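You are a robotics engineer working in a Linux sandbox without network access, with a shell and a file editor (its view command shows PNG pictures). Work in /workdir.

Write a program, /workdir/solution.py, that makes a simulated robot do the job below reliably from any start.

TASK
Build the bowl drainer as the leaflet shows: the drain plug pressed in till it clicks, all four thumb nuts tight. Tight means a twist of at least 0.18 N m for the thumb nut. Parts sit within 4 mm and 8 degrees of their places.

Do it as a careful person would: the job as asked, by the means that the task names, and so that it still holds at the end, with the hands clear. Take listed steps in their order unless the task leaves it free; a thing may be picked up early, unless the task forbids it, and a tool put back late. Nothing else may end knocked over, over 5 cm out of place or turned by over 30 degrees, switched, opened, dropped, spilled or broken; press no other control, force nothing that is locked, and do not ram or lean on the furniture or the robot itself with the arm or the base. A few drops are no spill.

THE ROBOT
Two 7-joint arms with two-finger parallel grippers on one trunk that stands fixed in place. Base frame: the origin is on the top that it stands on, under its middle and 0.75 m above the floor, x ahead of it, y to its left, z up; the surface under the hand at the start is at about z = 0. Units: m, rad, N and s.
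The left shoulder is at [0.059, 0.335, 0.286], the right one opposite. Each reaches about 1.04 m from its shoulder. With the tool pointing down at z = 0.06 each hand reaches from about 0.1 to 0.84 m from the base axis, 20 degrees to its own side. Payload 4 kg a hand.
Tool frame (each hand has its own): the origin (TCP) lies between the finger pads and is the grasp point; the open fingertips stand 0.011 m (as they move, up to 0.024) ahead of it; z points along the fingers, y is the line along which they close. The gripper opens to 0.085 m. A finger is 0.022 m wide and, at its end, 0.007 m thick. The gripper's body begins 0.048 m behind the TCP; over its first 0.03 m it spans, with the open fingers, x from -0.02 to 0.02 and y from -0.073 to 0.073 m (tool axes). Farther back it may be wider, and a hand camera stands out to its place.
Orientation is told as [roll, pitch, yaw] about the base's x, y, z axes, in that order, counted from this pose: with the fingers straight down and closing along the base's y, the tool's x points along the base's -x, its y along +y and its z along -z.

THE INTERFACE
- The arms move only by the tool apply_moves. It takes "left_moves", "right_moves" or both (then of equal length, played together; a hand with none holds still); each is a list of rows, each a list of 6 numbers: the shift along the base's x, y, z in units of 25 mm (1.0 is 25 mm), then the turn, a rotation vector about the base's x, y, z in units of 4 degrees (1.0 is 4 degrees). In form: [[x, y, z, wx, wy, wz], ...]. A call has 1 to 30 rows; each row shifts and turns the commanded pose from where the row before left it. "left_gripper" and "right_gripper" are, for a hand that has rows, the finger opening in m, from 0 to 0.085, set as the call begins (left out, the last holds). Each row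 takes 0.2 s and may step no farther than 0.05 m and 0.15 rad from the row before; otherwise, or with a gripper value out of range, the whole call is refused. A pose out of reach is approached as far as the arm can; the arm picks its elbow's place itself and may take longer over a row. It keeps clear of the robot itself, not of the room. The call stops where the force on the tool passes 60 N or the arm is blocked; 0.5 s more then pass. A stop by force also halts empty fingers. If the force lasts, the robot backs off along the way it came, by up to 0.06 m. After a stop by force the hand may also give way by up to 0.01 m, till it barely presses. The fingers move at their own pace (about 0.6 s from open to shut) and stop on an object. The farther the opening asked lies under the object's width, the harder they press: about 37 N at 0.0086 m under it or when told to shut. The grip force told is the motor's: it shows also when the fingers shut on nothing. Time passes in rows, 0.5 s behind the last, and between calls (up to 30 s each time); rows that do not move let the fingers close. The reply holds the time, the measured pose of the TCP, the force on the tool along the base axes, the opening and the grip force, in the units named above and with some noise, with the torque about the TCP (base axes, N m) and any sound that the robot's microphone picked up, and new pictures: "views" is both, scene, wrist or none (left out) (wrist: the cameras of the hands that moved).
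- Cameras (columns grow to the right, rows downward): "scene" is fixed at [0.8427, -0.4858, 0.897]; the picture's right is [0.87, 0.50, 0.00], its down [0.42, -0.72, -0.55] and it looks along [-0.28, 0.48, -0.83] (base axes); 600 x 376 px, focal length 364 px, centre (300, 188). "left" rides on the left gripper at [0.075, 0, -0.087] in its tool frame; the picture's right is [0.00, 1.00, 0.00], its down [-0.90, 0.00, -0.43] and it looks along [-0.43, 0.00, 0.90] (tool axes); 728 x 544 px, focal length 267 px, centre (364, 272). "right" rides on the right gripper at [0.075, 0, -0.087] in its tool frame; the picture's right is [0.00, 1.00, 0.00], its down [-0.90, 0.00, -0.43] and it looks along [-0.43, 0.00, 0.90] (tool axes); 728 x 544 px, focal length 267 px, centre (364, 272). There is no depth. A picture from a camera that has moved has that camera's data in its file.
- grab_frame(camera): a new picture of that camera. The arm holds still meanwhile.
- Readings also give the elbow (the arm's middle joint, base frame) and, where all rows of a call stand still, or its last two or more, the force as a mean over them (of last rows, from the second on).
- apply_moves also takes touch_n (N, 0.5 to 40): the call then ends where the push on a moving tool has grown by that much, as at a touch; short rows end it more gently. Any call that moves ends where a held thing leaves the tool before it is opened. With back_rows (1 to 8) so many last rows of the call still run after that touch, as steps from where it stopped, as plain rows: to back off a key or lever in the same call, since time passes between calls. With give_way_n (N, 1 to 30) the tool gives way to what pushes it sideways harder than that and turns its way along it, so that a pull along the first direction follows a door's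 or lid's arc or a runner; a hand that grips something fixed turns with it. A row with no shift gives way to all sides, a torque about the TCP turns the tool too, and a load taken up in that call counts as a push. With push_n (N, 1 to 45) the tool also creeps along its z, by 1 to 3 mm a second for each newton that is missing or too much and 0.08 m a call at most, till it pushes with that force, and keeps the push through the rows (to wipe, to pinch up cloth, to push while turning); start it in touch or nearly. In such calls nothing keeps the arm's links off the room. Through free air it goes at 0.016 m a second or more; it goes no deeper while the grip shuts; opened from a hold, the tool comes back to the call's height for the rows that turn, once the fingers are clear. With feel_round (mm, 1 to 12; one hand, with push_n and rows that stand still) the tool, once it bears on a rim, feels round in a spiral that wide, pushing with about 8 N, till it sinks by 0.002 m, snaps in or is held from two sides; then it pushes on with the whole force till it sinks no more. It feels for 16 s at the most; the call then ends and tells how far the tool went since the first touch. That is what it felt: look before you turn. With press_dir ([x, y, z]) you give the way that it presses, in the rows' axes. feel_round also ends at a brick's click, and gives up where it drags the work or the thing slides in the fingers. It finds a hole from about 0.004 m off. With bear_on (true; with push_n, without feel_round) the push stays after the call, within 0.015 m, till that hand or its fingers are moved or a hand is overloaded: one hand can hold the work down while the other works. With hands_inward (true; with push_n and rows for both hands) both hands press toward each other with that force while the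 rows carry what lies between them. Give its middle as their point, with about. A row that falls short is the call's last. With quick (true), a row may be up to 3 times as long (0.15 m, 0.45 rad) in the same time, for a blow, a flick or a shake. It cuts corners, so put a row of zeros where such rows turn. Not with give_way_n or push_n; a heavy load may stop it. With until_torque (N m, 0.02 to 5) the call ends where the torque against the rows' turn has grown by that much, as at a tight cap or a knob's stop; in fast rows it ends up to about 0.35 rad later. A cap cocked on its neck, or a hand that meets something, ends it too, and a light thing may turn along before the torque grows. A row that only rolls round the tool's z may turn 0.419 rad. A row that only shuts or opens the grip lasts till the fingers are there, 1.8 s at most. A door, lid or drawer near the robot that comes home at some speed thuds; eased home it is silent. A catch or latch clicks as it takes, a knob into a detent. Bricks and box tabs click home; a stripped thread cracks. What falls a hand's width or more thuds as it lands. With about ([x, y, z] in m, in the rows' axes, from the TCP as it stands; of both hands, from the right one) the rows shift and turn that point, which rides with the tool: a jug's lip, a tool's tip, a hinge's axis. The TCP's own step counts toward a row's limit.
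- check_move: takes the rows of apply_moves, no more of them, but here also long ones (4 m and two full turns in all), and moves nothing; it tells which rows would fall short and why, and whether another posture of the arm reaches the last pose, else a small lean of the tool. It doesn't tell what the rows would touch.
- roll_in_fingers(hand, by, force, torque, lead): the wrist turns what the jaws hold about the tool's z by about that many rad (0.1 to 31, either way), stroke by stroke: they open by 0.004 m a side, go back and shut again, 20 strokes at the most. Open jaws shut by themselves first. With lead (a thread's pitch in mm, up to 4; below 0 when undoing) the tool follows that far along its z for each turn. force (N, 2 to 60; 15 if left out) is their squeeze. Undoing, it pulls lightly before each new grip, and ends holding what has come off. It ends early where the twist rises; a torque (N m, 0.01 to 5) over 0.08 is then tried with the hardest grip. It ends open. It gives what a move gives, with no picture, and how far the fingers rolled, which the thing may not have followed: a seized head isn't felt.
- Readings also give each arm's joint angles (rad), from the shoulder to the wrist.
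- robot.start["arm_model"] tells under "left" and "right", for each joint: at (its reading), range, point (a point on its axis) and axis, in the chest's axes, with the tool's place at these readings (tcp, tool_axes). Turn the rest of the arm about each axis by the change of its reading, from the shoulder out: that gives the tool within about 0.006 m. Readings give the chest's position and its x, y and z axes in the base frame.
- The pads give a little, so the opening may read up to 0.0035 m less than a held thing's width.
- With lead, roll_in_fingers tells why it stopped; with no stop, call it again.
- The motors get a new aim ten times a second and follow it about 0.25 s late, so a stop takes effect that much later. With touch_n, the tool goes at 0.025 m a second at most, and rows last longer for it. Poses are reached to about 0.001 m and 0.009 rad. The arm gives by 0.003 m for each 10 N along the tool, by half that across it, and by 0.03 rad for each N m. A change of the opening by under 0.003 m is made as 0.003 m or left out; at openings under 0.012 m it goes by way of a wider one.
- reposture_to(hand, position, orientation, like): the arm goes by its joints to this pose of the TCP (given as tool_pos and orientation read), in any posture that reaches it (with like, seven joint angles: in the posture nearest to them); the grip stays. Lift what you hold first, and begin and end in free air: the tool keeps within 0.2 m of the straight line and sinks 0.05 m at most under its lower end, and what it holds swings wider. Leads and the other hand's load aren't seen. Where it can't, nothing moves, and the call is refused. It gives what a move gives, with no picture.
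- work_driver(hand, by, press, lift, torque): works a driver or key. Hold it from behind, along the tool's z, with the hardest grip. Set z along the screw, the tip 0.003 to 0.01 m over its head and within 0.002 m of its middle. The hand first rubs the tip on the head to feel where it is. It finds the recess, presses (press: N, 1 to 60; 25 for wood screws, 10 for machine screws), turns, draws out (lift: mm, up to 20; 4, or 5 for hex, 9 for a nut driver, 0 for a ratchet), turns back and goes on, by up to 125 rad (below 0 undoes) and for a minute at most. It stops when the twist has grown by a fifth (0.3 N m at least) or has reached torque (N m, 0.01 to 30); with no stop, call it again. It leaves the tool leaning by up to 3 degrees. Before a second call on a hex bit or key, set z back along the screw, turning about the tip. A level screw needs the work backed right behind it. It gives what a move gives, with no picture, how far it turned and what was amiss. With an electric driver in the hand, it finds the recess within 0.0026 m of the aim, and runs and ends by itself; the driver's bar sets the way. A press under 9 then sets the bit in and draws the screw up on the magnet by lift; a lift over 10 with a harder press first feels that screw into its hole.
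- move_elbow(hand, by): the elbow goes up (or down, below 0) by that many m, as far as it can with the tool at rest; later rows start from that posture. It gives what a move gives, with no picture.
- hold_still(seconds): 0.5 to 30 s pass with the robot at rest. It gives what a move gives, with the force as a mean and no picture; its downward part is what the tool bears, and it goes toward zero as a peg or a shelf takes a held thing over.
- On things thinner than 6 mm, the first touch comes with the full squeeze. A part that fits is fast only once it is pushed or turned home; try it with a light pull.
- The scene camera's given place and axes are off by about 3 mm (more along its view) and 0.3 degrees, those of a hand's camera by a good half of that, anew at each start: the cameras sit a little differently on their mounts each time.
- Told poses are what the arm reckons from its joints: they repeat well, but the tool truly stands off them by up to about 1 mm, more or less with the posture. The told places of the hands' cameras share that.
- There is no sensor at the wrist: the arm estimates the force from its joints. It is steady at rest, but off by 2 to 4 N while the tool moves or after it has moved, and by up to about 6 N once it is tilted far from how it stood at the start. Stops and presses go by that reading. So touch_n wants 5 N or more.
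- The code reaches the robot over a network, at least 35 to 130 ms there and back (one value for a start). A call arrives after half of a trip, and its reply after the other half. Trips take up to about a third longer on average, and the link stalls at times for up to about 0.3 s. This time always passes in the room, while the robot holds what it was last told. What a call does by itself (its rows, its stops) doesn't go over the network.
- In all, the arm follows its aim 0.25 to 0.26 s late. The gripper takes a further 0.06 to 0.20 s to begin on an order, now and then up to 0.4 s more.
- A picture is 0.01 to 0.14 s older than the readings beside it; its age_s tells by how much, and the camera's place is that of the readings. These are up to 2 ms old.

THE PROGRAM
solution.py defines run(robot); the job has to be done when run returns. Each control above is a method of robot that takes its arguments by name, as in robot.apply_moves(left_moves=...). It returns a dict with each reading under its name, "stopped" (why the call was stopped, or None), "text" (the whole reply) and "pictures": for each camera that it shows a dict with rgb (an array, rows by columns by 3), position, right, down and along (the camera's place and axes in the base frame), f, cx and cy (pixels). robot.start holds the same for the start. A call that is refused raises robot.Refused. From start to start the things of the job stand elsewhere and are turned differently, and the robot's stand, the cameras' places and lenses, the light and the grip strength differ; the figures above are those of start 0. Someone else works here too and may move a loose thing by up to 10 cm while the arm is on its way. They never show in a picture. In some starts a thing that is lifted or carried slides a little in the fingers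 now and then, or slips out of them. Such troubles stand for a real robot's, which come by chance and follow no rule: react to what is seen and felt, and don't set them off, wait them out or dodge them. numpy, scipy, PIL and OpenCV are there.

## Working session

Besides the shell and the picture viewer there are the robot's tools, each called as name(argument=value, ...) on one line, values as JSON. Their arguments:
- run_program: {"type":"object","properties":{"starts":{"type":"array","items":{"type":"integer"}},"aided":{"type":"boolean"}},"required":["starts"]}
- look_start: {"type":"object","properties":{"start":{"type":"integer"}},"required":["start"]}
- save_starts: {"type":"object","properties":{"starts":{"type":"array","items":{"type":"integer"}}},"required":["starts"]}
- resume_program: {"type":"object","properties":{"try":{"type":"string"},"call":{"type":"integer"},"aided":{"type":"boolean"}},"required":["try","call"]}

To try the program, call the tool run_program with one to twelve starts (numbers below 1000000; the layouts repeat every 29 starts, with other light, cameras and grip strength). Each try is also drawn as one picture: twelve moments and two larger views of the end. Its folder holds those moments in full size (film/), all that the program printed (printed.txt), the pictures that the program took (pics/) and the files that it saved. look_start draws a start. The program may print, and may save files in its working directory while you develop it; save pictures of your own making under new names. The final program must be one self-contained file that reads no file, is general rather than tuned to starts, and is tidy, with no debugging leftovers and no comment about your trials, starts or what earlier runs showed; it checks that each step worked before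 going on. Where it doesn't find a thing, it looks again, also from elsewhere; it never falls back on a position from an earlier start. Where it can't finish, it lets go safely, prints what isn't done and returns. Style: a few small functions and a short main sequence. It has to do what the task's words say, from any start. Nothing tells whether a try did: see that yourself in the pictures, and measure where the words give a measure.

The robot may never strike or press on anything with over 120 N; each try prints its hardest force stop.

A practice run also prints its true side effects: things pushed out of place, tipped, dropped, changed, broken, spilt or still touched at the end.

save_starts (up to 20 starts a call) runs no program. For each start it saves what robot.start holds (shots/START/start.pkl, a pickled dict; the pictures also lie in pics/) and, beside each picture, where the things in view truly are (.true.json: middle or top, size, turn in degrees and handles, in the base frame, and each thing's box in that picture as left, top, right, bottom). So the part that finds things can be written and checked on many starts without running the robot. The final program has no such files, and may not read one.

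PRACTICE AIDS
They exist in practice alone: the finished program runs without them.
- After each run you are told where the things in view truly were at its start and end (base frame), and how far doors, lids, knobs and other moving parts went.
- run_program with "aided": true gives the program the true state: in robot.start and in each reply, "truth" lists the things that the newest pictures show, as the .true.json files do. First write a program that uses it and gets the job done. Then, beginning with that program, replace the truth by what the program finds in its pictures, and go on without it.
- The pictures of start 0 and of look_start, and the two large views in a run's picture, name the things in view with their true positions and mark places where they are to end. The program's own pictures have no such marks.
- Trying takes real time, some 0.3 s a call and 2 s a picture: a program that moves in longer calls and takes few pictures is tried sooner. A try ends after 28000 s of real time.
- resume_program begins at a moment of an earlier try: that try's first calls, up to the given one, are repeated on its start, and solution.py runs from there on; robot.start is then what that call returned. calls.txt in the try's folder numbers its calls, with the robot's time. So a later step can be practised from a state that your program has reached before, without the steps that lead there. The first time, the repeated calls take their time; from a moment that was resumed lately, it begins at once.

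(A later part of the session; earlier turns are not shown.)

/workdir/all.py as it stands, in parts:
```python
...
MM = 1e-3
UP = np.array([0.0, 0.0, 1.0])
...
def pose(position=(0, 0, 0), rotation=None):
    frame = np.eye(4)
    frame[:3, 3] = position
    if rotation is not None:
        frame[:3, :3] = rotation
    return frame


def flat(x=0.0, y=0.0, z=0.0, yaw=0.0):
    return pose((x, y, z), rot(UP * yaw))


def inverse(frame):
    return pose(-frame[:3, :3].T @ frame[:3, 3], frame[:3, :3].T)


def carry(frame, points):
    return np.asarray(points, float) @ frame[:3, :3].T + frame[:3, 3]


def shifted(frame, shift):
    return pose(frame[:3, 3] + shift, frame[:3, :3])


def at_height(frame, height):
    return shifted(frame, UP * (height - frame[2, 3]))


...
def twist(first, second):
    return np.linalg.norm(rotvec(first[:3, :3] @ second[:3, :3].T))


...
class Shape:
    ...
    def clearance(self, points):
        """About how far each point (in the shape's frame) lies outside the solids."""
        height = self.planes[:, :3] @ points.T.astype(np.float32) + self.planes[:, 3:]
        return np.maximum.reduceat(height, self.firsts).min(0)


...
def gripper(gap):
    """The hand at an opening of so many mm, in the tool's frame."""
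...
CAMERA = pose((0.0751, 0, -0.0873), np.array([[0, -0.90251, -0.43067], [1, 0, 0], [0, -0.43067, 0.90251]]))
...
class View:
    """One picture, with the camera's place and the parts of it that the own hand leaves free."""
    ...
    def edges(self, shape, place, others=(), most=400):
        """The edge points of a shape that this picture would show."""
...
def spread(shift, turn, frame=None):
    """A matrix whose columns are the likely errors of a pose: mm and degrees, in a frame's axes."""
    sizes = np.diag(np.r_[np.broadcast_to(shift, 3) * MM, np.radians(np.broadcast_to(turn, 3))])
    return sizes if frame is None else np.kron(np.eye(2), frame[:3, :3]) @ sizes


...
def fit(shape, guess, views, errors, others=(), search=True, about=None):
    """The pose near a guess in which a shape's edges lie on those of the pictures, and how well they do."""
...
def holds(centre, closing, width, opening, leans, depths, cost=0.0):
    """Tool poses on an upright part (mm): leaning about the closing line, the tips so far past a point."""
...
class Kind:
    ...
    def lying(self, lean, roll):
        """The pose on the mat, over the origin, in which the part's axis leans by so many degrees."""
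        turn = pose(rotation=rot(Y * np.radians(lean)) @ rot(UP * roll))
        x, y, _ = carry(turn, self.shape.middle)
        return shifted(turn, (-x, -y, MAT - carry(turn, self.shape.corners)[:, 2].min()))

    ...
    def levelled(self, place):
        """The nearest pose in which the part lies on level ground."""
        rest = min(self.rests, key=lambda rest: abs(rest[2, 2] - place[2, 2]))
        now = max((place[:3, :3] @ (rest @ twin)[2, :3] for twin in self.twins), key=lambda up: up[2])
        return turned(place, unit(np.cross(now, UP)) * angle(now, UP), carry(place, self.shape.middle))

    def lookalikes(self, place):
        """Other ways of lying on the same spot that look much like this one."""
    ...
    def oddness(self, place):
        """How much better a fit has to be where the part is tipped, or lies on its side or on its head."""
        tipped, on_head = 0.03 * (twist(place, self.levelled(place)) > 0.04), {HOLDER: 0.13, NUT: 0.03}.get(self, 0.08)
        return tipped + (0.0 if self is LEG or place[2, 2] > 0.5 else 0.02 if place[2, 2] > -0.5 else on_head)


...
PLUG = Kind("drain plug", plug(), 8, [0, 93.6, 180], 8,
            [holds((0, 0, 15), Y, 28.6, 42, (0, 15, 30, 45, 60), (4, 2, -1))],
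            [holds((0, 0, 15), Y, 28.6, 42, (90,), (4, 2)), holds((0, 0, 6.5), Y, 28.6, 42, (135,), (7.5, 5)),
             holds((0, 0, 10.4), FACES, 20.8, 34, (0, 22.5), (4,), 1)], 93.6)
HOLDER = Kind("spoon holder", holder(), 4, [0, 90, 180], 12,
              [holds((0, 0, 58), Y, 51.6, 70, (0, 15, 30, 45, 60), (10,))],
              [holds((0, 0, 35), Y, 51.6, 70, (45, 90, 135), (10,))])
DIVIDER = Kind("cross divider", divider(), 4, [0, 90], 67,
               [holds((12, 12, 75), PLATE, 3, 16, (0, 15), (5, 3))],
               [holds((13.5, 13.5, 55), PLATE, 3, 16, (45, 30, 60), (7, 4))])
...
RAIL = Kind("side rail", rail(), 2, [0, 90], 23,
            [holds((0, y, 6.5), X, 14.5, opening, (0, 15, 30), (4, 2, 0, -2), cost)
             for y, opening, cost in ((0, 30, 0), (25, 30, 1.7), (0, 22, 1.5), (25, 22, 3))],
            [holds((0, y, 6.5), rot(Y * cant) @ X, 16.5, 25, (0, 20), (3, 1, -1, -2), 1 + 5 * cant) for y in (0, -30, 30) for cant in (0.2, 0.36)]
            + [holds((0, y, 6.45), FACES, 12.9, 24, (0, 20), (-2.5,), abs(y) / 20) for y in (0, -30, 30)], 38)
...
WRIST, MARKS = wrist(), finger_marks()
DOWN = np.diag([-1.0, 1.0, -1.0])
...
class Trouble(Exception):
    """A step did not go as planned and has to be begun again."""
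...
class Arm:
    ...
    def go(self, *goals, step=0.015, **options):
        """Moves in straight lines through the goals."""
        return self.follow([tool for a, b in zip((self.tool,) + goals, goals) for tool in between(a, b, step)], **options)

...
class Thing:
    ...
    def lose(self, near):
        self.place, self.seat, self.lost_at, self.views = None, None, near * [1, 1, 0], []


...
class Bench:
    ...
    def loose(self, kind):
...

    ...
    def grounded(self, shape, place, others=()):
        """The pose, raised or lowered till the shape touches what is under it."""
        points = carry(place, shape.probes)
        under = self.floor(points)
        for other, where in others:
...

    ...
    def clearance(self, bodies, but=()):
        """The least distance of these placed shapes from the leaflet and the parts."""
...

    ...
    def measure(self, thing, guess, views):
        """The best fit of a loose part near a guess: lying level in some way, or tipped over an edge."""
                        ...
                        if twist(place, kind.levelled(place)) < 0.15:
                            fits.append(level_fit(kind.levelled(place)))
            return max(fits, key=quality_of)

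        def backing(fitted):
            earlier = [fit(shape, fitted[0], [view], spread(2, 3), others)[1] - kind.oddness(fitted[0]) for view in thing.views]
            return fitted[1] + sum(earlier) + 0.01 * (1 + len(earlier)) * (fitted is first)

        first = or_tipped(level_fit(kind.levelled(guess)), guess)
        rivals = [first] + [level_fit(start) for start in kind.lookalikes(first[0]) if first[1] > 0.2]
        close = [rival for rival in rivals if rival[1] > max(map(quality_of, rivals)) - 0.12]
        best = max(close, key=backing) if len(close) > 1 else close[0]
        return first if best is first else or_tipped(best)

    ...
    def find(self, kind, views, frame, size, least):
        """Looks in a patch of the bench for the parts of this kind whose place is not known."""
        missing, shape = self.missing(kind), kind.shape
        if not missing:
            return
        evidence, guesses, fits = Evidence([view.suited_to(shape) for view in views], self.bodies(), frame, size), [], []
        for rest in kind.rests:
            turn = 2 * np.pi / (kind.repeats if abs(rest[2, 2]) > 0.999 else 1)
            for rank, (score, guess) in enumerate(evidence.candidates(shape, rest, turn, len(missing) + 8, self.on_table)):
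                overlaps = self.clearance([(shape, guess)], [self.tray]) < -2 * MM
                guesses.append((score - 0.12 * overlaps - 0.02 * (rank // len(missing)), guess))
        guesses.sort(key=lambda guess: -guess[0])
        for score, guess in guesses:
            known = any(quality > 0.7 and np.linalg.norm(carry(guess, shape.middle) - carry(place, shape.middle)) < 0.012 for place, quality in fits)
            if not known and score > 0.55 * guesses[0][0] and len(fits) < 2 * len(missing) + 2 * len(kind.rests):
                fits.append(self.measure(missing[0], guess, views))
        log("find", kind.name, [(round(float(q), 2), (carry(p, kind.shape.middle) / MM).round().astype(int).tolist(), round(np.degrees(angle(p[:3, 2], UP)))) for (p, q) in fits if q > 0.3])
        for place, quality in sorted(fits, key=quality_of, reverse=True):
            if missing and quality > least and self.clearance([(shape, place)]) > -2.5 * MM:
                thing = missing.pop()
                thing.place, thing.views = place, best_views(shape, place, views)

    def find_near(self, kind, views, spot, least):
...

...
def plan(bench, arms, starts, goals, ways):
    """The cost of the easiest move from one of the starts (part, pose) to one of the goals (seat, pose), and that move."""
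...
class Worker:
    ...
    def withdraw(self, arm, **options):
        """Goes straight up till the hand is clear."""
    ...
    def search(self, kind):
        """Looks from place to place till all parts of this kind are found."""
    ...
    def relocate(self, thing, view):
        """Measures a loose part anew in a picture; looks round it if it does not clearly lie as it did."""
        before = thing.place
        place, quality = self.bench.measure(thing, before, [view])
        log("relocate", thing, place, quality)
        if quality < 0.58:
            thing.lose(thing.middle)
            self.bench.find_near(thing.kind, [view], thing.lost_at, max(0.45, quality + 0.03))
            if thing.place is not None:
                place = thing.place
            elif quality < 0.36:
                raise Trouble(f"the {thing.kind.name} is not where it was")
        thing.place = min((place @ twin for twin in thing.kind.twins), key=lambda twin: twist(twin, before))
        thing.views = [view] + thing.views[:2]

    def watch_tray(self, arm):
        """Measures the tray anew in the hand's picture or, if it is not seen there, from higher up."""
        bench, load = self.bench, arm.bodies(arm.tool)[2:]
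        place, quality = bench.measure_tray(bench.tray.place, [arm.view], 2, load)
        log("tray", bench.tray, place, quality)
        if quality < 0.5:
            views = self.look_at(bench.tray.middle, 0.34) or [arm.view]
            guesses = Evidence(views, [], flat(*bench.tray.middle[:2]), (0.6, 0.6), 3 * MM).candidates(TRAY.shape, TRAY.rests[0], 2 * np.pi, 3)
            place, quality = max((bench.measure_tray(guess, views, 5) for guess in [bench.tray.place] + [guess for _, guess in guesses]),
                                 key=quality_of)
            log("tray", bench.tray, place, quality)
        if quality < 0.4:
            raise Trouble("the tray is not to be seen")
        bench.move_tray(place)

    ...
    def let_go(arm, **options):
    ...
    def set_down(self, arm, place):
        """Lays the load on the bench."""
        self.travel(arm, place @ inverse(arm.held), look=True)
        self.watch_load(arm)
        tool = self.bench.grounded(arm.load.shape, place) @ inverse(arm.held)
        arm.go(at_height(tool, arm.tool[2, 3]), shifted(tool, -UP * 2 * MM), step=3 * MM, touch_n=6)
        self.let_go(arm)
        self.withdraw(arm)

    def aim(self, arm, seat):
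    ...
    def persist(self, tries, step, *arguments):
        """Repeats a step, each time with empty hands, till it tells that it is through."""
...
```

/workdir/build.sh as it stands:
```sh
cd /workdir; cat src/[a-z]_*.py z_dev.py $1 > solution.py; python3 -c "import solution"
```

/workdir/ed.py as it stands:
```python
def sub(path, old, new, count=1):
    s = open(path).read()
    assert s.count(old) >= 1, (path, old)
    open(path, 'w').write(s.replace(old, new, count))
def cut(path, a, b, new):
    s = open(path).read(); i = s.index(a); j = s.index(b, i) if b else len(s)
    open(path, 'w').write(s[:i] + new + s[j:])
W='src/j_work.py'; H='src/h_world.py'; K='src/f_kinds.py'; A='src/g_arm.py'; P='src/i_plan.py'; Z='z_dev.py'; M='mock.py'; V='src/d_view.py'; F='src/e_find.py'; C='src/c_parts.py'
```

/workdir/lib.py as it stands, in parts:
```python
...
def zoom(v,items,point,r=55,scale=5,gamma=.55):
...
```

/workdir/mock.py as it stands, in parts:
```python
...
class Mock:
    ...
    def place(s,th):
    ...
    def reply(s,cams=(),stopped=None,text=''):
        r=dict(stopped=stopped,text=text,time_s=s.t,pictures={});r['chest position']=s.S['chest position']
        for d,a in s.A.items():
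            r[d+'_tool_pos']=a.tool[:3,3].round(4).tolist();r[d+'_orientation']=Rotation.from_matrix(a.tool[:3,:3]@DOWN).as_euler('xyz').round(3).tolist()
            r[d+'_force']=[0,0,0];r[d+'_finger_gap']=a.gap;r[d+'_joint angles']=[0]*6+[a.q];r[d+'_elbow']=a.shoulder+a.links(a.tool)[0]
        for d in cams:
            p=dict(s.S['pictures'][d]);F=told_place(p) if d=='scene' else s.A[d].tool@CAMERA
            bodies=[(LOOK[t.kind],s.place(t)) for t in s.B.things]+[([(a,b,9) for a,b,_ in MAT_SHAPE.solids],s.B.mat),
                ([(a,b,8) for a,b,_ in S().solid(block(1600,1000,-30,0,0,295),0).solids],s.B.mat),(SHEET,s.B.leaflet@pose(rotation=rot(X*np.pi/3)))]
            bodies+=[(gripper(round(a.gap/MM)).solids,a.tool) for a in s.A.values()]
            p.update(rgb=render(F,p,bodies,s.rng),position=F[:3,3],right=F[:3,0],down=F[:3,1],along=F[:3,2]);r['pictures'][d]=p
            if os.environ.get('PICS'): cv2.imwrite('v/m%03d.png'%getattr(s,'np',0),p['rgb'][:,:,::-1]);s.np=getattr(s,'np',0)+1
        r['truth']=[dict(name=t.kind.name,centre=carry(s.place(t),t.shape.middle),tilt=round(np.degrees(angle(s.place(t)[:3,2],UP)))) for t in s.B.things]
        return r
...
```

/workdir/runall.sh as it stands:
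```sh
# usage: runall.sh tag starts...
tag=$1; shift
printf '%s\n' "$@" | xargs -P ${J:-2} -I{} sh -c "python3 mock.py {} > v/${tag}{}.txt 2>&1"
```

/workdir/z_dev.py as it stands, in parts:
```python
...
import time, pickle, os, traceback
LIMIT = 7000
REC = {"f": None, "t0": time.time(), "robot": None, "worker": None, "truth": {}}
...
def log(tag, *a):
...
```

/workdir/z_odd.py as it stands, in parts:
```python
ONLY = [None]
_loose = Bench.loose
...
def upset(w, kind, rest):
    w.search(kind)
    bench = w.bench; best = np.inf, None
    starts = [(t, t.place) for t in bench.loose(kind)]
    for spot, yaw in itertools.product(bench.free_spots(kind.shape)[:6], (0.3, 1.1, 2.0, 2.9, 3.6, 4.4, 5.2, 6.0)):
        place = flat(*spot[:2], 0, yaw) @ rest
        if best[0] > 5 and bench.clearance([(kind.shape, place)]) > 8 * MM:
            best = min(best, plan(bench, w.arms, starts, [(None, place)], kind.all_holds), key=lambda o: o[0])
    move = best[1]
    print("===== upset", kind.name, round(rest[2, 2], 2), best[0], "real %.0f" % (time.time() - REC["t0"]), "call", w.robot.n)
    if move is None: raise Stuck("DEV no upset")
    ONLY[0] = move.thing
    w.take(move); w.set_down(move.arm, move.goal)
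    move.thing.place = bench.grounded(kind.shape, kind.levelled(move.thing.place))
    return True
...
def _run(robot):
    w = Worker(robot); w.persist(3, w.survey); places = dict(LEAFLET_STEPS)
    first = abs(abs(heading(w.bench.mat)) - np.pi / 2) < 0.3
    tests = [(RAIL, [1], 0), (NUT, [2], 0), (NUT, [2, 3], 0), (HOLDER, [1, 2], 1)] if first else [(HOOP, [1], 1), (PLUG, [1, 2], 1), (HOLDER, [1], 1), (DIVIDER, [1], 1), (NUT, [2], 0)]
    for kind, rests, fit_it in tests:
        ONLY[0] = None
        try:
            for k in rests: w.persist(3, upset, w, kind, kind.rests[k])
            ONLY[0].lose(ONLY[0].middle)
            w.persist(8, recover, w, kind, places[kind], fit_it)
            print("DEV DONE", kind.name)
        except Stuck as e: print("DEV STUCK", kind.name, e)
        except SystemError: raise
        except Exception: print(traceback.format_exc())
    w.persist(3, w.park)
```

```bash
cd /workdir && python3 - <<'E'
from ed import *
cut(H,"        def backing(fitted):","        first = or_tipped","""        def backing(fitted):
            shown = [sum(view.edges(shape, place, others).weight.sum() for view in views + thing.views) for place, _ in (fitted, first)]
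            earlier = [fit(shape, fitted[0], [view], spread(2, 3), others)[1] - kind.oddness(fitted[0]) for view in thing.views]
            return (np.mean([fitted[1]] + earlier) - 0.55) * (shown[0] + 1) / (shown[1] + 1) + 0.01 * (fitted is first)

""")
sub('z_odd.py',"for k in rests: w.persist(3, upset, w, kind, kind.rests[k])","""for k in rests: w.persist(3, upset, w, kind, shifted(RAIL.lying(58, 0), UP * 0.012) if kind is RAIL else kind.rests[k])""")
sub('z_odd.py',"(PLUG, [1, 2], 1)","(PLUG, [1], 1)")
sub('z_odd.py',"(HOLDER, [1, 2], 1)]","(PLUG, [1, 2], 1), (HOLDER, [1], 1)]")
sub('z_odd.py',"(HOLDER, [1], 1), (DIVIDER","(HOLDER, [1], 1), (DIVIDER")
E
X=z_odd.py sh runall.sh o 0 4; grep -hE "=====|DEV|hold |Once more|HIT|RESULT|Error|\*\*" v/o0.txt v/o4.txt | cut -c1-120 | grep -vE "upset|recover"
(python3 t23.py 008_start14 008_start7 006_start0 > v/a.txt 2>&1 &  python3 t23.py 007_start6 007_start4 006_start17 > v/b.txt 2>&1; wait); cat v/a.txt v/b.txt | sed 's/np.float64//g' | cut -c1-330
```

```text
** HIT hand-drip tray
   hold 90.0 [27.   0.   6.5] 0.0129 from 90.0 to 38.0
Once more, as the side rail lies otherwise than it seemed.
   hold 90.0 [27.   0.   6.5] 0.0129 from 97.0 to 38.0
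Once more, as the fingers missed the side rail.
   hold 90.0 [27.   0.   6.5] 0.0129 from 90.0 to 38.0
Once more, as the fingers missed the side rail.
   hold 90.0 [27.  30.   6.5] 0.0129 from 90.0 to 38.0
Once more, as the fingers missed the side rail.
   hold 90.0 [27.  30.   6.5] 0.0129 from 90.0 to 38.0
Once more, as the side rail lies otherwise than it seemed.
   hold 90.0 [ 27.  -30.    6.5] 0.0129 from 90.0 to 38.0
Once more, as the fingers missed the side rail.
   hold 90.0 [27.  30.   6.5] 0.0129 from 90.0 to 38.0
Once more, as the side rail is not where it was.
   hold 90.0 [27.   0.   6.5] 0.0129 from 90.0 to 38.0
** HIT hand-ground
DEV STUCK side rail the same step went wrong too often
   hold 45.0 [-16.4  -6.8  27.7] 0.0252 from 90.0 to 0.0
   hold 0.0 [ 0.   0.  29.6] 0.0252 from 0.0 to 0.0
DEV DONE thumb nut
   hold 0.0 [ 0.   0.  29.6] 0.0252 from 0.0 to 0.0
Once more, as the thumb nut lies otherwise than it seemed.
   hold 135.0 [-14.1  -5.8 -10.7] 0.0252 from 180.0 to 90.0
   hold 25.0 [-9.8 -4.1 32.7] 0.0252 from 90.0 to 0.0
   hold 0.0 [ 0.   0.  29.6] 0.0252 from 0.0 to 0.0
DEV DONE thumb nut
   hold 0.0 [ 0.   0.  34.8] 0.0286 from 0.0 to 0.0
Once more, as the drain plug lies otherwise than it seemed.
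   hold 135.0 [-13.3   0.   -6.8] 0.0286 from 180.0 to 94.0
   hold 30.0 [-9.9  0.  32.2] 0.0286 from 94.0 to 0.0
DEV DONE drain plug
   hold 45.0 [-7.6  0.  65.6] 0.0516 from 90.0 to 0.0
** HIT load-thing
** HIT load-thing
DEV DONE spoon holder
RESULT 0 sim 564 real 139 unseated ['wire shelf', 'spoon holder', 'wire hoop', 'wire hoop', 'wire hoop', 'rack leg', 'ra
   hold 60.0 [-17.2   0.   17.9] 0.0718 from 94.0 to 0.0
** HIT hand-ground
   hold 0.0 [ 0.  0. 27.] 0.013900000000000001 from 0.0 to 0.0
DEV DONE wire hoop
   hold 60.0 [-17.2   0.   24.9] 0.0286 from 94.0 to 0.0
   hold 0.0 [ 0.   0.  34.8] 0.0286 from 0.0 to 0.0
DEV DONE drain plug
   hold 60.0 [-9.4  0.  63.4] 0.0516 from 90.0 to 0.0
DEV DONE spoon holder
   hold 45.0 [22.2 22.2 67.3] 0.003 from 90.0 to 0.0
   hold 0.0 [12.  12.  94.4] 0.003 from 0.0 to 0.0
DEV DONE cross divider
   hold 45.0 [-16.4  -6.8  27.7] 0.0252 from 90.0 to 0.0
   hold 0.0 [ 0.   0.  29.6] 0.0252 from 0.0 to 0.0
DEV DONE thumb nut
RESULT 4 sim 445 real 89 unseated ['wire shelf', 'wire hoop', 'wire hoop', 'rack leg', 'rack leg', 'rack leg', 'rack leg
008_start14 mat 1.1 70s []
008_start7 mat 1.0 60s [('side rail', None)]
006_start0 mat 2.1 51s []
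007_start6 mat 1.1 85s []
007_start4 mat 3.1 53s []
006_start17 mat 3.0 49s []
```

```bash
cd /workdir && grep -A22 "recover spoon" v/o0.txt | head -60 | cut -c1-200;  grep -A14 "recover side" v/o0.txt | head -44 | cut -c1-200; K="side rail" python3 t23.py 008_start7 | sed 's/np.float64//g'
```

```text
===== recover spoon holder real 133 call 238
#239 t535.0 [0.0+0.0s] apply {'left_moves': 7, 'left_gripper': 0.085}   
#240 t536.2 [0.0+0.7s] apply {'left_moves': 3, 'views': 'wrist'}   
   find spoon holder [(0.92, [622, 160, 32], 90)]
   plan spoon holder 2.39 left 
   hold 45.0 [-7.6  0.  65.6] 0.0516 from 90.0 to 0.0
#241 t542.3 [0.6+0.1s] apply {'left_moves': 25, 'left_gripper': 0.085}   
#242 t543.7 [0.0+0.6s] apply {'left_moves': 4, 'views': 'wrist'}   
   relocate spoon holder q0.89 d[0.2 0.4 0.3] r[ 0.4 -0.2  0. ] err [ 0.3  0.6 -0.1] tilt 91/90
#243 t545.0 [0.2+0.0s] apply {'left_moves': 1, 'left_gripper': 0.07}   
#244 t548.0 [0.0+0.1s] apply {'left_moves': 12, 'touch_n': 9}   
#245 t549.3 [0.0+0.0s] apply {'left_moves': 1, 'left_gripper': 0.0426}   
#246 t554.5 [0.2+0.1s] apply {'left_moves': 23}   
#247 t555.7 [0.0+0.5s] apply {'left_moves': 3, 'views': 'wrist'}   
   load q0.93 d[-0.7 -0.  -0.1] r[-0.  -0.5 -0. ] err [-0.   0.2 -0.1] tilt 1/179
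   load q0.93 d[-0.9 -0.   0.3] r[-0.  -1.3 -0. ] err [-0.   0.2 -0.3] tilt 1/179
   tray drip tray q0.71 d[-0.2 -0.1 -0.1] r[ 0.1  0.  -0. ] err [-0.  -0.1 -0.1] tilt 0/0
#248 t557.7 [0.2+0.6s] apply {'left_moves': 7, 'views': 'wrist', 'touch_n': 9}   
   load q0.94 d[-0.8 -0.  -0.2] r[-0.  -0.5  0. ] err [-0.   0.3 -0. ] tilt 0/180
   load q0.95 d[-1.  -0.   0.3] r[-0.  -1.2 -0. ] err [-0.   0.4 -0.2] tilt 1/180
   tray drip tray q0.75 d[-0.1  0.1  0. ] r[-0. -0. -0.] err [-0.1  0.  -0.1] tilt 0/0
#249 t558.5 [0.1+0.0s] apply {'left_moves': 1}   
** HIT load-thing
===== recover side rail real 43 call 33
#34 t87.1 [0.1+0.0s] apply {'left_moves': 11, 'left_gripper': 0.085}   
#35 t88.3 [0.0+0.3s] apply {'left_moves': 3, 'views': 'wrist'}   
   find side rail [(0.63, [625, 201, 14], 90), (0.63, [625, 201, 14], 90), (0.44, [688, 162, 8], 84)]
   plan side rail 10.17 left relay
   hold 90.0 [27.   0.   6.5] 0.0129 from 90.0 to 38.0
#36 t90.2 [1.5+0.0s] apply {'left_moves': 4, 'left_gripper': 0.085}   
#37 t91.6 [0.0+0.5s] apply {'left_moves': 4, 'views': 'wrist'}   
   relocate side rail q0.41 d[-0.2  0.4 -0.1] r[0.1 0.1 0.1] err [ 3.5  1.5 -2. ] tilt 90/58
   find side rail [(0.4, [625, 201, 14], 90), (0.41, [625, 201, 14], 90), (0.49, [688, 160, 7], 97)]
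Once more, as the side rail lies otherwise than it seemed.
===== recover side rail real 47 call 37
   plan side rail 11.09 left relay
   hold 90.0 [27.   0.   6.5] 0.0129 from 97.0 to 38.0
#38 t96.9 [1.8+0.1s] apply {'left_moves': 21, 'left_gripper': 0.085}   
#39 t98.1 [0.0+0.8s] apply {'left_moves': 3, 'views': 'wrist'}   
   relocate side rail q0.43 d[-0.1  4.4  5.2] r[ 0.8  7.3 -0.1] err [ 66.4 -35.3  -2.4] tilt 90/58
   find side rail [(0.42, [688, 122, 13], 90), (0.43, [688, 164, 13], 90)]
#40 t99.6 [2.6+0.0s] apply {'left_moves': 2, 'left_gripper': 0.024}   
#41 t101.0 [0.0+0.0s] apply {'left_moves': 4, 'touch_n': 9}   
#42 t102.3 [0.0+0.0s] apply {'left_moves': 1, 'left_gripper': 0.0039}   
#43 t103.6 [0.0+0.0s] apply {'left_moves': 1, 'left_gripper': 0.024}   
#44 t104.8 [0.0+0.0s] apply {'left_moves': 3}   
Once more, as the fingers missed the side rail.
===== recover side rail real 51 call 44
   plan side rail 10.32 left relay
   hold 90.0 [27.   0.   6.5] 0.0129 from 90.0 to 38.0
#45 t110.7 [0.6+0.1s] apply {'left_moves': 24, 'left_gripper': 0.085}   
#46 t111.9 [0.0+0.6s] apply {'left_moves': 3, 'views': 'wrist'}   
   relocate side rail q0.41 d[ 0.7 -9.4 -6. ] r[0.  0.1 0.2] err [ 67.1 -44.7  -8.4] tilt 90/58
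   find side rail [(0.37, [689, 127, 7], 90), (0.41, [689, 118, 13], 94)]
#47 t113.2 [2.1+0.0s] apply {'left_moves': 1, 'left_gripper': 0.024}   
#48 t114.6 [0.0+0.0s] apply {'left_moves': 4, 'touch_n': 9}   
#49 t115.9 [0.0+0.0s] apply {'left_moves': 1, 'left_gripper': 0.0039}   
#50 t117.2 [0.0+0.0s] apply {'left_moves': 1, 'left_gripper': 0.024}   
#51 t118.4 [0.0+0.0s] apply {'left_moves': 3}   
Once more, as the fingers missed the side rail.
===== recover side rail real 54 call 51
   plan side rail 11.46 left relay
   hold 90.0 [27.  30.   6.5] 0.0129 from 90.0 to 38.0
#52 t119.9 [7.3+0.0s] apply {'left_moves': 2, 'left_gripper': 0.085}   
#53 t121.1 [0.0+0.5s] apply {'left_moves': 3, 'views': 'wrist'}   
   relocate side rail q0.41 d[ 0.2  1.3 -0. ] r[0. 0. 0.] err [ 67.3 -43.4  -8.4] tilt 90/58
   find side rail [(0.4, [689, 156, 7], 90), (0.41, [689, 156, 7], 90)]
     find side rail [(0.77, [611, 58, 14], 0), (0.49, [542, -54, 13], 96), (0.37, [541, -22, 15], 90), (0.35, [541, -14, 29], 90), (0.53, [382, -24, 12], 88), (0.52, [383, -45, 13], 87), (0.39, [542, -19, 28], 2), (0.53, [382, -25, 12], 89)]
     find side rail [(0.49, [542, -54, 13], 96), (0.37, [541, -22, 15], 90), (0.35, [541, -14, 29], 90), (0.39, [542, -19, 28], 2), (0.53, [382, -24, 12], 88), (0.52, [383, -45, 13], 87)]
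008_start7 mat 1.0 68s [('side rail', None)]
```

```bash
cd /workdir && python3 - <<'E'
from ed import *
sub(W,"elif quality < 0.36:\n","elif quality < (0.36 if thing.kind is PLUG else 0.45):\n")
sub(H,"len(fits) < 2 * len(missing) + 2 * len(kind.rests):","len(fits) < 2 * (len(missing) + len(kind.rests)) + 3:")
E
cat > t25.py <<'E'
from mock import *
m=Mock(0);th=[t for t in m.B.things if t.kind is HOLDER][0];rng=np.random.default_rng(1)
a=m.A['left'];ims=[]
for k in range(8):
    th.place=flat(.622,.16,0,k*np.pi/4+.2)@HOLDER.rests[1]
    turn=DOWN;a.tool=pose(th.middle*[1,1,0]-turn@carry(CAMERA,np.array([0,-.3,1])*.23),turn)
    p=m.reply(['left'])['pictures']['left'];v=View(p,a.tool@CAMERA,a.tool,.085)
    out=[]
    for T in (th.place,HOLDER.lookalikes(th.place)[0]):
        pl,q=fit(HOLDER.shape,T,[v],spread((4,4,.4),(.3,.3,5)));e=v.edges(HOLDER.shape,pl);out.append((round(q,2),round(e.weight.sum())))
    print(k,out);ims.append(zoom(v,[(HOLDER.shape,th.place)],th.middle,r=70,scale=2))
cv2.imwrite('v/a.png',np.vstack([np.hstack(ims[:4]),np.hstack(ims[4:])]))
E
python3 t25.py | sed 's/np.float64//g'
```

```text
0 [((0.94), 58), ((0.94), 58)]
1 [((0.92), 59), ((0.92), 59)]
2 [((0.91), 60), ((0.91), 60)]
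3 [((0.94), 55), ((0.94), 55)]
4 [((0.92), 58), ((0.92), 58)]
5 [((0.92), 59), ((0.92), 59)]
6 [((0.91), 60), ((0.91), 60)]
7 [((0.94), 55), ((0.94), 55)]
```

View /workdir/v/a.png

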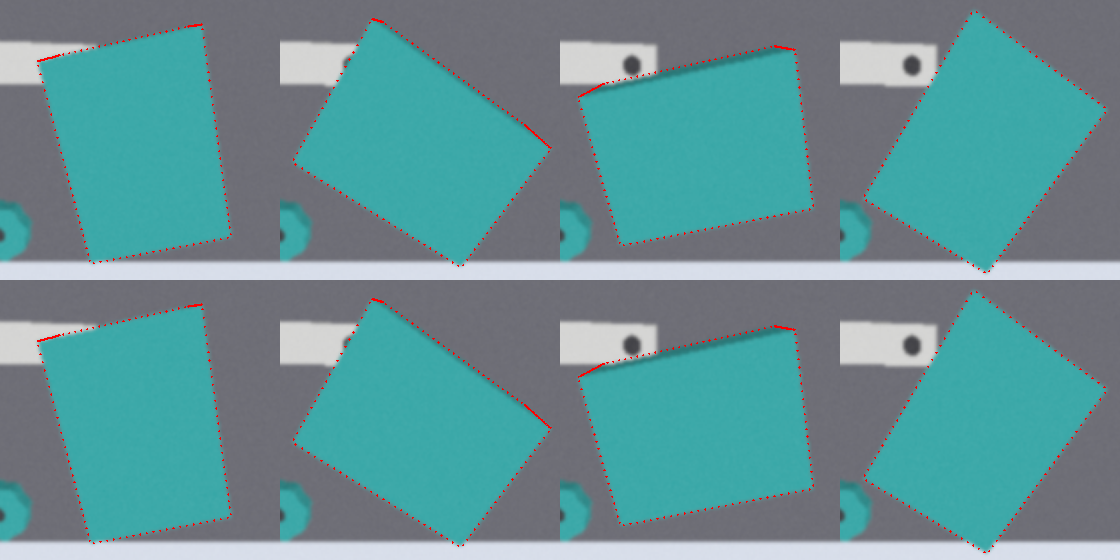

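```bash
cd /workdir && python3 - <<'E'
from ed import *
sub(K,"""              [holds((0, 0, 58), Y, 51.6, 70, (0, 15, 30, 45, 60), (10,))],
              [holds((0, 0, 35), Y, 51.6, 70, (45, 90, 135), (10,))])""","""              [holds((0, 0, 58), Y, 51.6, 70, (0, 10, 20), (10,))],
              [holds((0, 0, 58), Y, 51.6, 70, (45, 30, 60), (10,)), holds((0, 0, 35), Y, 51.6, 70, (45, 90, 135), (10,))])""")
sub('z_odd.py',"            ONLY[0].lose(ONLY[0].middle)\n","""            if kind is RAIL and getattr(robot.r, "mock", 0):
                t = min(robot.r.B.loose(RAIL), key=lambda t: np.linalg.norm(t.middle - ONLY[0].middle)); t.place = robot.r.B.grounded(RAIL.shape, RAIL.levelled(t.place))
            ONLY[0].lose(ONLY[0].middle)
""")
E
X=z_odd.py sh runall.sh o 0 4; grep -hE "=====|DEV|hold |Once more|HIT|RESULT|Error|\*\*" v/o0.txt v/o4.txt | cut -c1-120 | grep -vE "upset|recover"
```

```text
** HIT hand-drip tray
ValueError: min() iterable argument is empty
   hold 45.0 [-16.4  -6.8  27.7] 0.0252 from 90.0 to 0.0
   hold 0.0 [ 0.   0.  29.6] 0.0252 from 0.0 to 0.0
DEV DONE thumb nut
   hold 0.0 [ 0.   0.  29.6] 0.0252 from 0.0 to 0.0
Once more, as the thumb nut lies otherwise than it seemed.
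   hold 135.0 [-14.1  -5.8 -10.7] 0.0252 from 180.0 to 90.0
   hold 25.0 [-9.8 -4.1 32.7] 0.0252 from 90.0 to 0.0
   hold 0.0 [ 0.   0.  29.6] 0.0252 from 0.0 to 0.0
DEV DONE thumb nut
   hold 0.0 [ 0.   0.  34.8] 0.0286 from 0.0 to 0.0
Once more, as the drain plug lies otherwise than it seemed.
   hold 135.0 [-13.3   0.   -6.8] 0.0286 from 180.0 to 94.0
   hold 30.0 [-9.9  0.  32.2] 0.0286 from 94.0 to 0.0
DEV DONE drain plug
   hold 45.0 [-7.6  0.  42.6] 0.0516 from 90.0 to 0.0
   hold 0.0 [ 0.   0.  68.8] 0.0516 from 0.0 to 0.0
Once more, as the spoon holder lies otherwise than it seemed.
   hold 135.0 [-7.6  0.  27.4] 0.0516 from 180.0 to 90.0
   hold 45.0 [-7.6  0.  42.6] 0.0516 from 90.0 to 0.0
   hold 0.0 [ 0.   0.  68.8] 0.0516 from 0.0 to 0.0
DEV DONE spoon holder
RESULT 0 sim 571 real 95 unseated ['wire shelf', 'wire hoop', 'wire hoop', 'wire hoop', 'rack leg', 'rack leg', 'rack le
   hold 60.0 [-17.2   0.   17.9] 0.0718 from 94.0 to 0.0
** HIT hand-ground
   hold 0.0 [ 0.  0. 27.] 0.013900000000000001 from 0.0 to 0.0
DEV DONE wire hoop
   hold 60.0 [-17.2   0.   24.9] 0.0286 from 94.0 to 0.0
   hold 0.0 [ 0.   0.  34.8] 0.0286 from 0.0 to 0.0
DEV DONE drain plug
   hold 60.0 [-9.4  0.  63.4] 0.0516 from 90.0 to 0.0
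   hold 0.0 [ 0.   0.  68.8] 0.0516 from 0.0 to 0.0
DEV DONE spoon holder
   hold 45.0 [22.2 22.2 67.3] 0.003 from 90.0 to 0.0
   hold 0.0 [12.  12.  94.4] 0.003 from 0.0 to 0.0
DEV DONE cross divider
   hold 45.0 [-16.4  -6.8  27.7] 0.0252 from 90.0 to 0.0
   hold 0.0 [ 0.   0.  29.6] 0.0252 from 0.0 to 0.0
DEV DONE thumb nut
RESULT 4 sim 461 real 89 unseated ['wire shelf', 'wire hoop', 'wire hoop', 'rack leg', 'rack leg', 'rack leg', 'rack leg
```

```bash
cd /workdir && python3 - <<'E'
from ed import *
sub('z_odd.py',"robot.r.B.loose(RAIL)","_loose(robot.r.B, RAIL)")
sub('z_odd.py',"            best = min(best, plan(bench, w.arms, starts, [(None, place)], kind.all_holds), key=lambda o: o[0])\n","""            c, m = plan(bench, w.arms, starts, [(None, place)], kind.all_holds)
            if m and kind is RAIL and bench.clearance([(s, shifted(m.goal @ m.hold.tool, -UP * 0.012)) for s in (gripper(30), WRIST)], [m.thing]) < 0.004: continue
            best = min(best, (c, m), key=lambda o: o[0])
""")
E
X=z_odd.py sh runall.sh o 0 1; grep -hE "=====|DEV|hold |Once more|HIT|RESULT|Error|\*\*" v/o0.txt v/o1.txt | cut -c1-120 | grep -vE "recover" | grep -A6 "upset side"
```

```text
===== upset side rail 0.53 1.6578713259657525 real 43 call 23
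** HIT hand-ground
   hold 0.0 [ 0.  0. 27.] 0.0145 from 0.0 to 0.0
DEV DONE side rail
===== upset thumb nut 0.0 3.6511469264693286 real 49 call 45
   hold 45.0 [-16.4  -6.8  27.7] 0.0252 from 90.0 to 0.0
   hold 0.0 [ 0.   0.  29.6] 0.0252 from 0.0 to 0.0
--
===== upset side rail 0.53 4.238343783990419 real 49 call 23
** HIT hand-ground
   hold 0.0 [ 0.  0. 27.] 0.0145 from 0.0 to 0.0
DEV DONE side rail
===== upset thumb nut 0.0 3.564673865384934 real 57 call 50
   hold 45.0 [-16.4  -6.8  27.7] 0.0252 from 90.0 to 0.0
   hold 0.0 [ 0.   0.  29.6] 0.0252 from 0.0 to 0.0
```

```bash
cd /workdir && python3 - <<'E'
from ed import *
cut('z_odd.py',"            for k in rests:","            w.persist(8, recover","""            for again in range(3 if kind is RAIL else 1):
                for k in rests: w.persist(3, upset, w, kind, shifted(RAIL.lying(64, 0), UP * 0.014) if kind is RAIL else kind.rests[k])
                ONLY[0].lose(ONLY[0].middle)
                w.search(kind)
                if abs(ONLY[0].place[2, 2]) < 0.5: break
""")
sub(Z,"LIMIT = 7000","LIMIT = 3000")
E
X=z_odd.py sh runall.sh o 0 4; grep -hE "=====|DEV|hold |Once more|HIT|RESULT|Error|\*\*" v/o0.txt v/o4.txt | cut -c1-120 | grep -vE "recover|hold" ; sh build.sh z_odd.py
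```

```text
===== upset side rail 0.44 1.6569438619649488 real 53 call 23
** HIT hand-ground
DEV DONE side rail
===== upset thumb nut 0.0 3.772638612827614 real 182 call 122
DEV DONE thumb nut
===== upset thumb nut 0.0 3.793883283183848 real 194 call 154
===== upset thumb nut -1.0 4.195758721120195 real 197 call 164
Once more, as the thumb nut lies otherwise than it seemed.
DEV DONE thumb nut
===== upset drain plug -0.06 3.944778195755653 real 211 call 221
===== upset drain plug -1.0 3.098266622433581 real 213 call 231
Once more, as the drain plug lies otherwise than it seemed.
===== upset drain plug -1.0 1.0704422574444294 real 217 call 236
Once more, as the drain plug lies otherwise than it seemed.
===== upset drain plug -1.0 3.1108998664755534 real 218 call 241
Once more, as the drain plug lies otherwise than it seemed.
DEV STUCK drain plug the same step went wrong too often
RESULT 0 sim 681 real 230 unseated ['wire shelf', 'wire hoop', 'wire hoop', 'wire hoop', 'rack leg', 'rack leg', 'rack l
===== upset wire hoop -0.07 4.168007200828934 real 57 call 20
** HIT hand-ground
DEV DONE wire hoop
===== upset drain plug -0.06 3.1900237217809493 real 69 call 64
DEV DONE drain plug
===== upset cross divider 0.0 0.32025522243664056 real 84 call 141
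DEV DONE cross divider
===== upset thumb nut 0.0 3.9042102347124263 real 90 call 180
DEV DONE thumb nut
RESULT 4 sim 461 real 99 unseated ['wire shelf', 'wire hoop', 'wire hoop', 'rack leg', 'rack leg', 'rack leg', 'rack leg
```

```bash
cd /workdir && grep -A22 "upset drain plug -1" v/o0.txt | grep -v "^#" | cut -c1-200 | head -30; grep -B2 -A14 "upset drain plug -0" v/o0.txt | cut -c1-200
```

```text
===== upset drain plug -1.0 3.098266622433581 real 213 call 231
   relocate drain plug q0.57 d[-0.1  0.1 -0.1] r[-0.  -0.  -0.1] err [-0.  -0.  -0.1] tilt 94/94
   find drain plug [(0.6, [643, 6, 20], 94)]
Once more, as the drain plug lies otherwise than it seemed.
===== upset drain plug -1.0 1.0704422574444294 real 217 call 236
   relocate drain plug q0.85 d[ -7.4 -25.    0.2] r[ -0.   -0.1 160.4] err [0.1 0.  0. ] tilt 94/94
Once more, as the drain plug lies otherwise than it seemed.
===== upset drain plug -1.0 3.1108998664755534 real 218 call 241
   relocate drain plug q0.56 d[-0.1  0.1 -0.1] r[-0.  -0.  -0.1] err [ 0.1  0.1 -0.1] tilt 94/94
   find drain plug [(0.59, [645, 4, 20], 94), (0.61, [645, 5, 20], 94), (0.61, [645, 3, 20], 94)]
Once more, as the drain plug lies otherwise than it seemed.
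DEV STUCK drain plug the same step went wrong too often
===== upset spoon holder 0.0 0.4570633938839973 real 223 call 246
   relocate spoon holder q0.86 d[ 0.1 -0.2  0. ] r[-0.1 -0.  -0.2] err [ 0.  -0.1  0. ] tilt 0/0
   load q0.90 d[-0.2  0.1  0.1] r[ 0.  -0.2 -0.1] err [-0.1 -0.   0.1] tilt 90/90
#221 t531.2 [0.0+0.0s] apply {'left_moves': 3}   
DEV DONE thumb nut
===== upset drain plug -0.06 3.944778195755653 real 211 call 221
#222 t536.1 [0.3+0.0s] apply {'left_moves': 19, 'left_gripper': 0.085}   
#223 t537.5 [0.0+0.2s] apply {'left_moves': 4, 'views': 'wrist'}   
   relocate drain plug q0.87 d[ 0.1 -0.1  0.1] r[ 0. -0. -2.] err [ 0.1 -0.1 -0. ] tilt 0/0
#224 t538.8 [0.6+0.0s] apply {'left_moves': 1, 'left_gripper': 0.042}   
#225 t540.2 [0.0+0.0s] apply {'left_moves': 4, 'touch_n': 9}   
#226 t541.5 [0.0+0.0s] apply {'left_moves': 1, 'left_gripper': 0.0196}   
#227 t548.1 [0.1+0.1s] apply {'left_moves': 30}   
#228 t549.3 [0.0+0.4s] apply {'left_moves': 3, 'views': 'wrist'}   
   load q0.81 d[ 0.1  0.  -0. ] r[ 0.   0.1 -0. ] err [ 0.  -0.1 -0.1] tilt 94/94
   load q0.81 d[-0.   0.   0.2] r[ 0.1  0.3 -0.1] err [-0.  -0.2 -0.4] tilt 94/94
#229 t551.5 [0.1+0.1s] apply {'left_moves': 8, 'touch_n': 6} touch  
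#230 t552.8 [0.0+0.1s] apply {'left_moves': 1, 'left_gripper': 0.0395}   
#231 t554.2 [0.0+0.0s] apply {'left_moves': 4}   
===== upset drain plug -1.0 3.098266622433581 real 213 call 231
```

```bash
cd /workdir && python3 - <<'E'
from ed import *
cut(W,"        before = thing.place\n        place, quality = self.bench.measure","    def watch_tray","""        before, earlier = thing.place, thing.views[:2]
        place, quality = self.bench.measure(thing, before, [view])
        log("relocate", thing, place, quality)
        if quality < 0.58:
            thing.lose(thing.middle)
            self.bench.find_near(thing.kind, [view], thing.lost_at, max(0.45, quality + 0.1))
            if thing.place is not None:
                place, earlier = thing.place, []
            elif quality < (0.36 if thing.kind is PLUG else 0.45):
                raise Trouble(f"the {thing.kind.name} is not where it was")
        thing.place = min((place @ twin for twin in thing.kind.twins), key=lambda twin: twist(twin, before))
        thing.views = [view] + earlier

""")
sub('z_odd.py',"                ONLY[0].lose(ONLY[0].middle)\n","""                if kind is RAIL and getattr(robot.r, "mock", 0):
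                    t = min(_loose(robot.r.B, RAIL), key=lambda t: np.linalg.norm(t.middle - ONLY[0].middle)); t.place = robot.r.B.grounded(RAIL.shape, RAIL.levelled(t.place))
                ONLY[0].lose(ONLY[0].middle)
""")
E
X=z_odd.py sh runall.sh o 0 1; grep -hE "=====|DEV|hold |Once more|HIT|RESULT|Error|\*\*" v/o0.txt v/o1.txt | cut -c1-120 | grep -vE "recover|hold" ; sh build.sh z_odd.py
```

```text
===== upset side rail 0.44 1.6569438619649488 real 56 call 23
** HIT hand-ground
** HIT hand-ground
DEV DONE side rail
===== upset thumb nut 0.0 3.772638612827614 real 67 call 57
DEV DONE thumb nut
===== upset thumb nut 0.0 3.793883283183848 real 76 call 89
===== upset thumb nut -1.0 4.195797105960608 real 78 call 99
Once more, as the thumb nut lies otherwise than it seemed.
DEV DONE thumb nut
===== upset drain plug -0.06 3.944778195755653 real 97 call 156
===== upset drain plug -1.0 3.098899300171209 real 99 call 166
Once more, as the drain plug lies otherwise than it seemed.
===== upset drain plug -1.0 inf real 104 call 171
DEV STUCK drain plug DEV no upset
RESULT 0 sim 486 real 116 unseated ['wire shelf', 'wire hoop', 'wire hoop', 'wire hoop', 'rack leg', 'rack leg', 'rack l
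===== upset side rail 0.44 inf real 71 call 23
DEV STUCK side rail DEV no upset
===== upset thumb nut 0.0 2.3883713923502974 real 73 call 23
DEV DONE thumb nut
===== upset thumb nut 0.0 2.3907056698885136 real 84 call 57
===== upset thumb nut -1.0 inf real 92 call 68
DEV STUCK thumb nut DEV no upset
===== upset drain plug -0.06 4.3393382832175815 real 95 call 68
===== upset drain plug -1.0 1.3138005458283528 real 100 call 78
Once more, as the drain plug lies otherwise than it seemed.
DEV DONE drain plug
RESULT 1 sim 348 real 127 unseated ['wire shelf', 'wire hoop', 'wire hoop', 'wire hoop', 'rack leg', 'rack leg', 'rack l
```

```bash
cd /workdir && grep -A22 "upset drain plug -1" v/o0.txt | grep -v "^#" | cut -c1-200 | head -8; grep -A12 "recover drain" v/o1.txt | grep -v "^#" | cut -c1-200 | head -12
```

```text
===== upset drain plug -1.0 3.098899300171209 real 99 call 166
   relocate drain plug q0.60 d[15.5 20.6 -0.1] r[ -0.1  -0.1 160.5] err [ 3.3  4.1 -0.1] tilt 94/94
Once more, as the drain plug lies otherwise than it seemed.
===== upset drain plug -1.0 inf real 104 call 171
DEV STUCK drain plug DEV no upset
===== upset spoon holder 0.0 0.4570633938839973 real 104 call 171
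   relocate spoon holder q0.84 d[ 0.1 -0.4  0. ] r[-0.2 -0.1 -0.1] err [ 0.1 -0.3  0. ] tilt 0/0
   load q0.90 d[-0.2  0.1  0.2] r[-0.  -0.3 -0. ] err [-0.2 -0.   0.2] tilt 90/90
===== recover drain plug real 104 call 95
   plan drain plug 0.37 right 
   hold 0.0 [ 0.   0.  34.8] 0.0286 from 0.0 to 0.0
   relocate drain plug q0.72 d[-0.4  0.4 20.8] r[177.8  27.6   0.1] err [-0.1 -0.1 -0.1] tilt 180/180
Once more, as the drain plug lies otherwise than it seemed.
===== recover drain plug real 106 call 97
   plan drain plug 6.51 right relay
   hold 135.0 [-13.3   0.   -6.8] 0.0286 from 180.0 to 94.0
   relocate drain plug q0.79 d[0.1 0.4 0.1] r[ 0.   0.1 -1. ] err [-0.1  0.3  0.1] tilt 180/180
   load q0.83 d[ 0.  -0.1 -0.2] r[ 0.1 -0.3 -0.1] err [-0.1 -0.1  0.3] tilt 94/94
   load q0.81 d[ 0.4 -0.  -0.8] r[ 0.1 -1.  -0.1] err [-0.1 -0.2  0.9] tilt 95/94
--
```

```bash
cd /workdir && python3 - <<'E'
from ed import *
sub(W,"""        tool = self.bench.grounded(arm.load.shape, place) @ inverse(arm.held)
        arm.go(at_height(tool, arm.tool[2, 3]), shifted(tool, -UP * 2 * MM), step=3 * MM, touch_n=6)
        self.let_go(arm)
        self.withdraw(arm)
""","""        thing, tool = arm.load, self.bench.grounded(arm.load.shape, place) @ inverse(arm.held)
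        arm.go(at_height(tool, arm.tool[2, 3]), shifted(tool, -UP * 2 * MM), step=3 * MM, touch_n=6)
        self.let_go(arm)
        self.withdraw(arm, look=True)
        thing.views = [arm.view]
""")
E
X=z_odd.py sh runall.sh o 0 4; grep -hE "=====|DEV|hold |Once more|HIT|RESULT|Error|\*\*" v/o0.txt v/o4.txt | cut -c1-120 | grep -vE "recover|hold" ; sh build.sh z_odd.py
```

```text
===== upset side rail 0.44 1.6569438619649488 real 54 call 23
** HIT hand-ground
** HIT hand-ground
DEV DONE side rail
===== upset thumb nut 0.0 3.772638612827614 real 69 call 57
DEV DONE thumb nut
===== upset thumb nut 0.0 3.793883283183848 real 82 call 89
===== upset thumb nut -1.0 4.195758395798677 real 85 call 99
Once more, as the thumb nut lies otherwise than it seemed.
DEV DONE thumb nut
===== upset drain plug -0.06 3.9947891916292493 real 99 call 156
===== upset drain plug -1.0 0.781834457037893 real 101 call 166
Once more, as the drain plug lies otherwise than it seemed.
Once more, as the drain plug lies otherwise than it seemed.
Once more, as the drain plug lies otherwise than it seemed.
DEV DONE drain plug
RESULT 0 sim 588 real 125 unseated ['wire shelf', 'wire hoop', 'wire hoop', 'wire hoop', 'rack leg', 'rack leg', 'rack l
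===== upset wire hoop -0.07 4.168007200828934 real 62 call 20
** HIT hand-ground
DEV DONE wire hoop
===== upset drain plug -0.06 3.1900237217809493 real 74 call 64
DEV DONE drain plug
===== upset cross divider 0.0 0.32025522243664056 real 91 call 141
DEV DONE cross divider
===== upset thumb nut 0.0 3.9042102347124263 real 99 call 180
DEV DONE thumb nut
RESULT 4 sim 464 real 106 unseated ['wire shelf', 'wire hoop', 'wire hoop', 'rack leg', 'rack leg', 'rack leg', 'rack le
```

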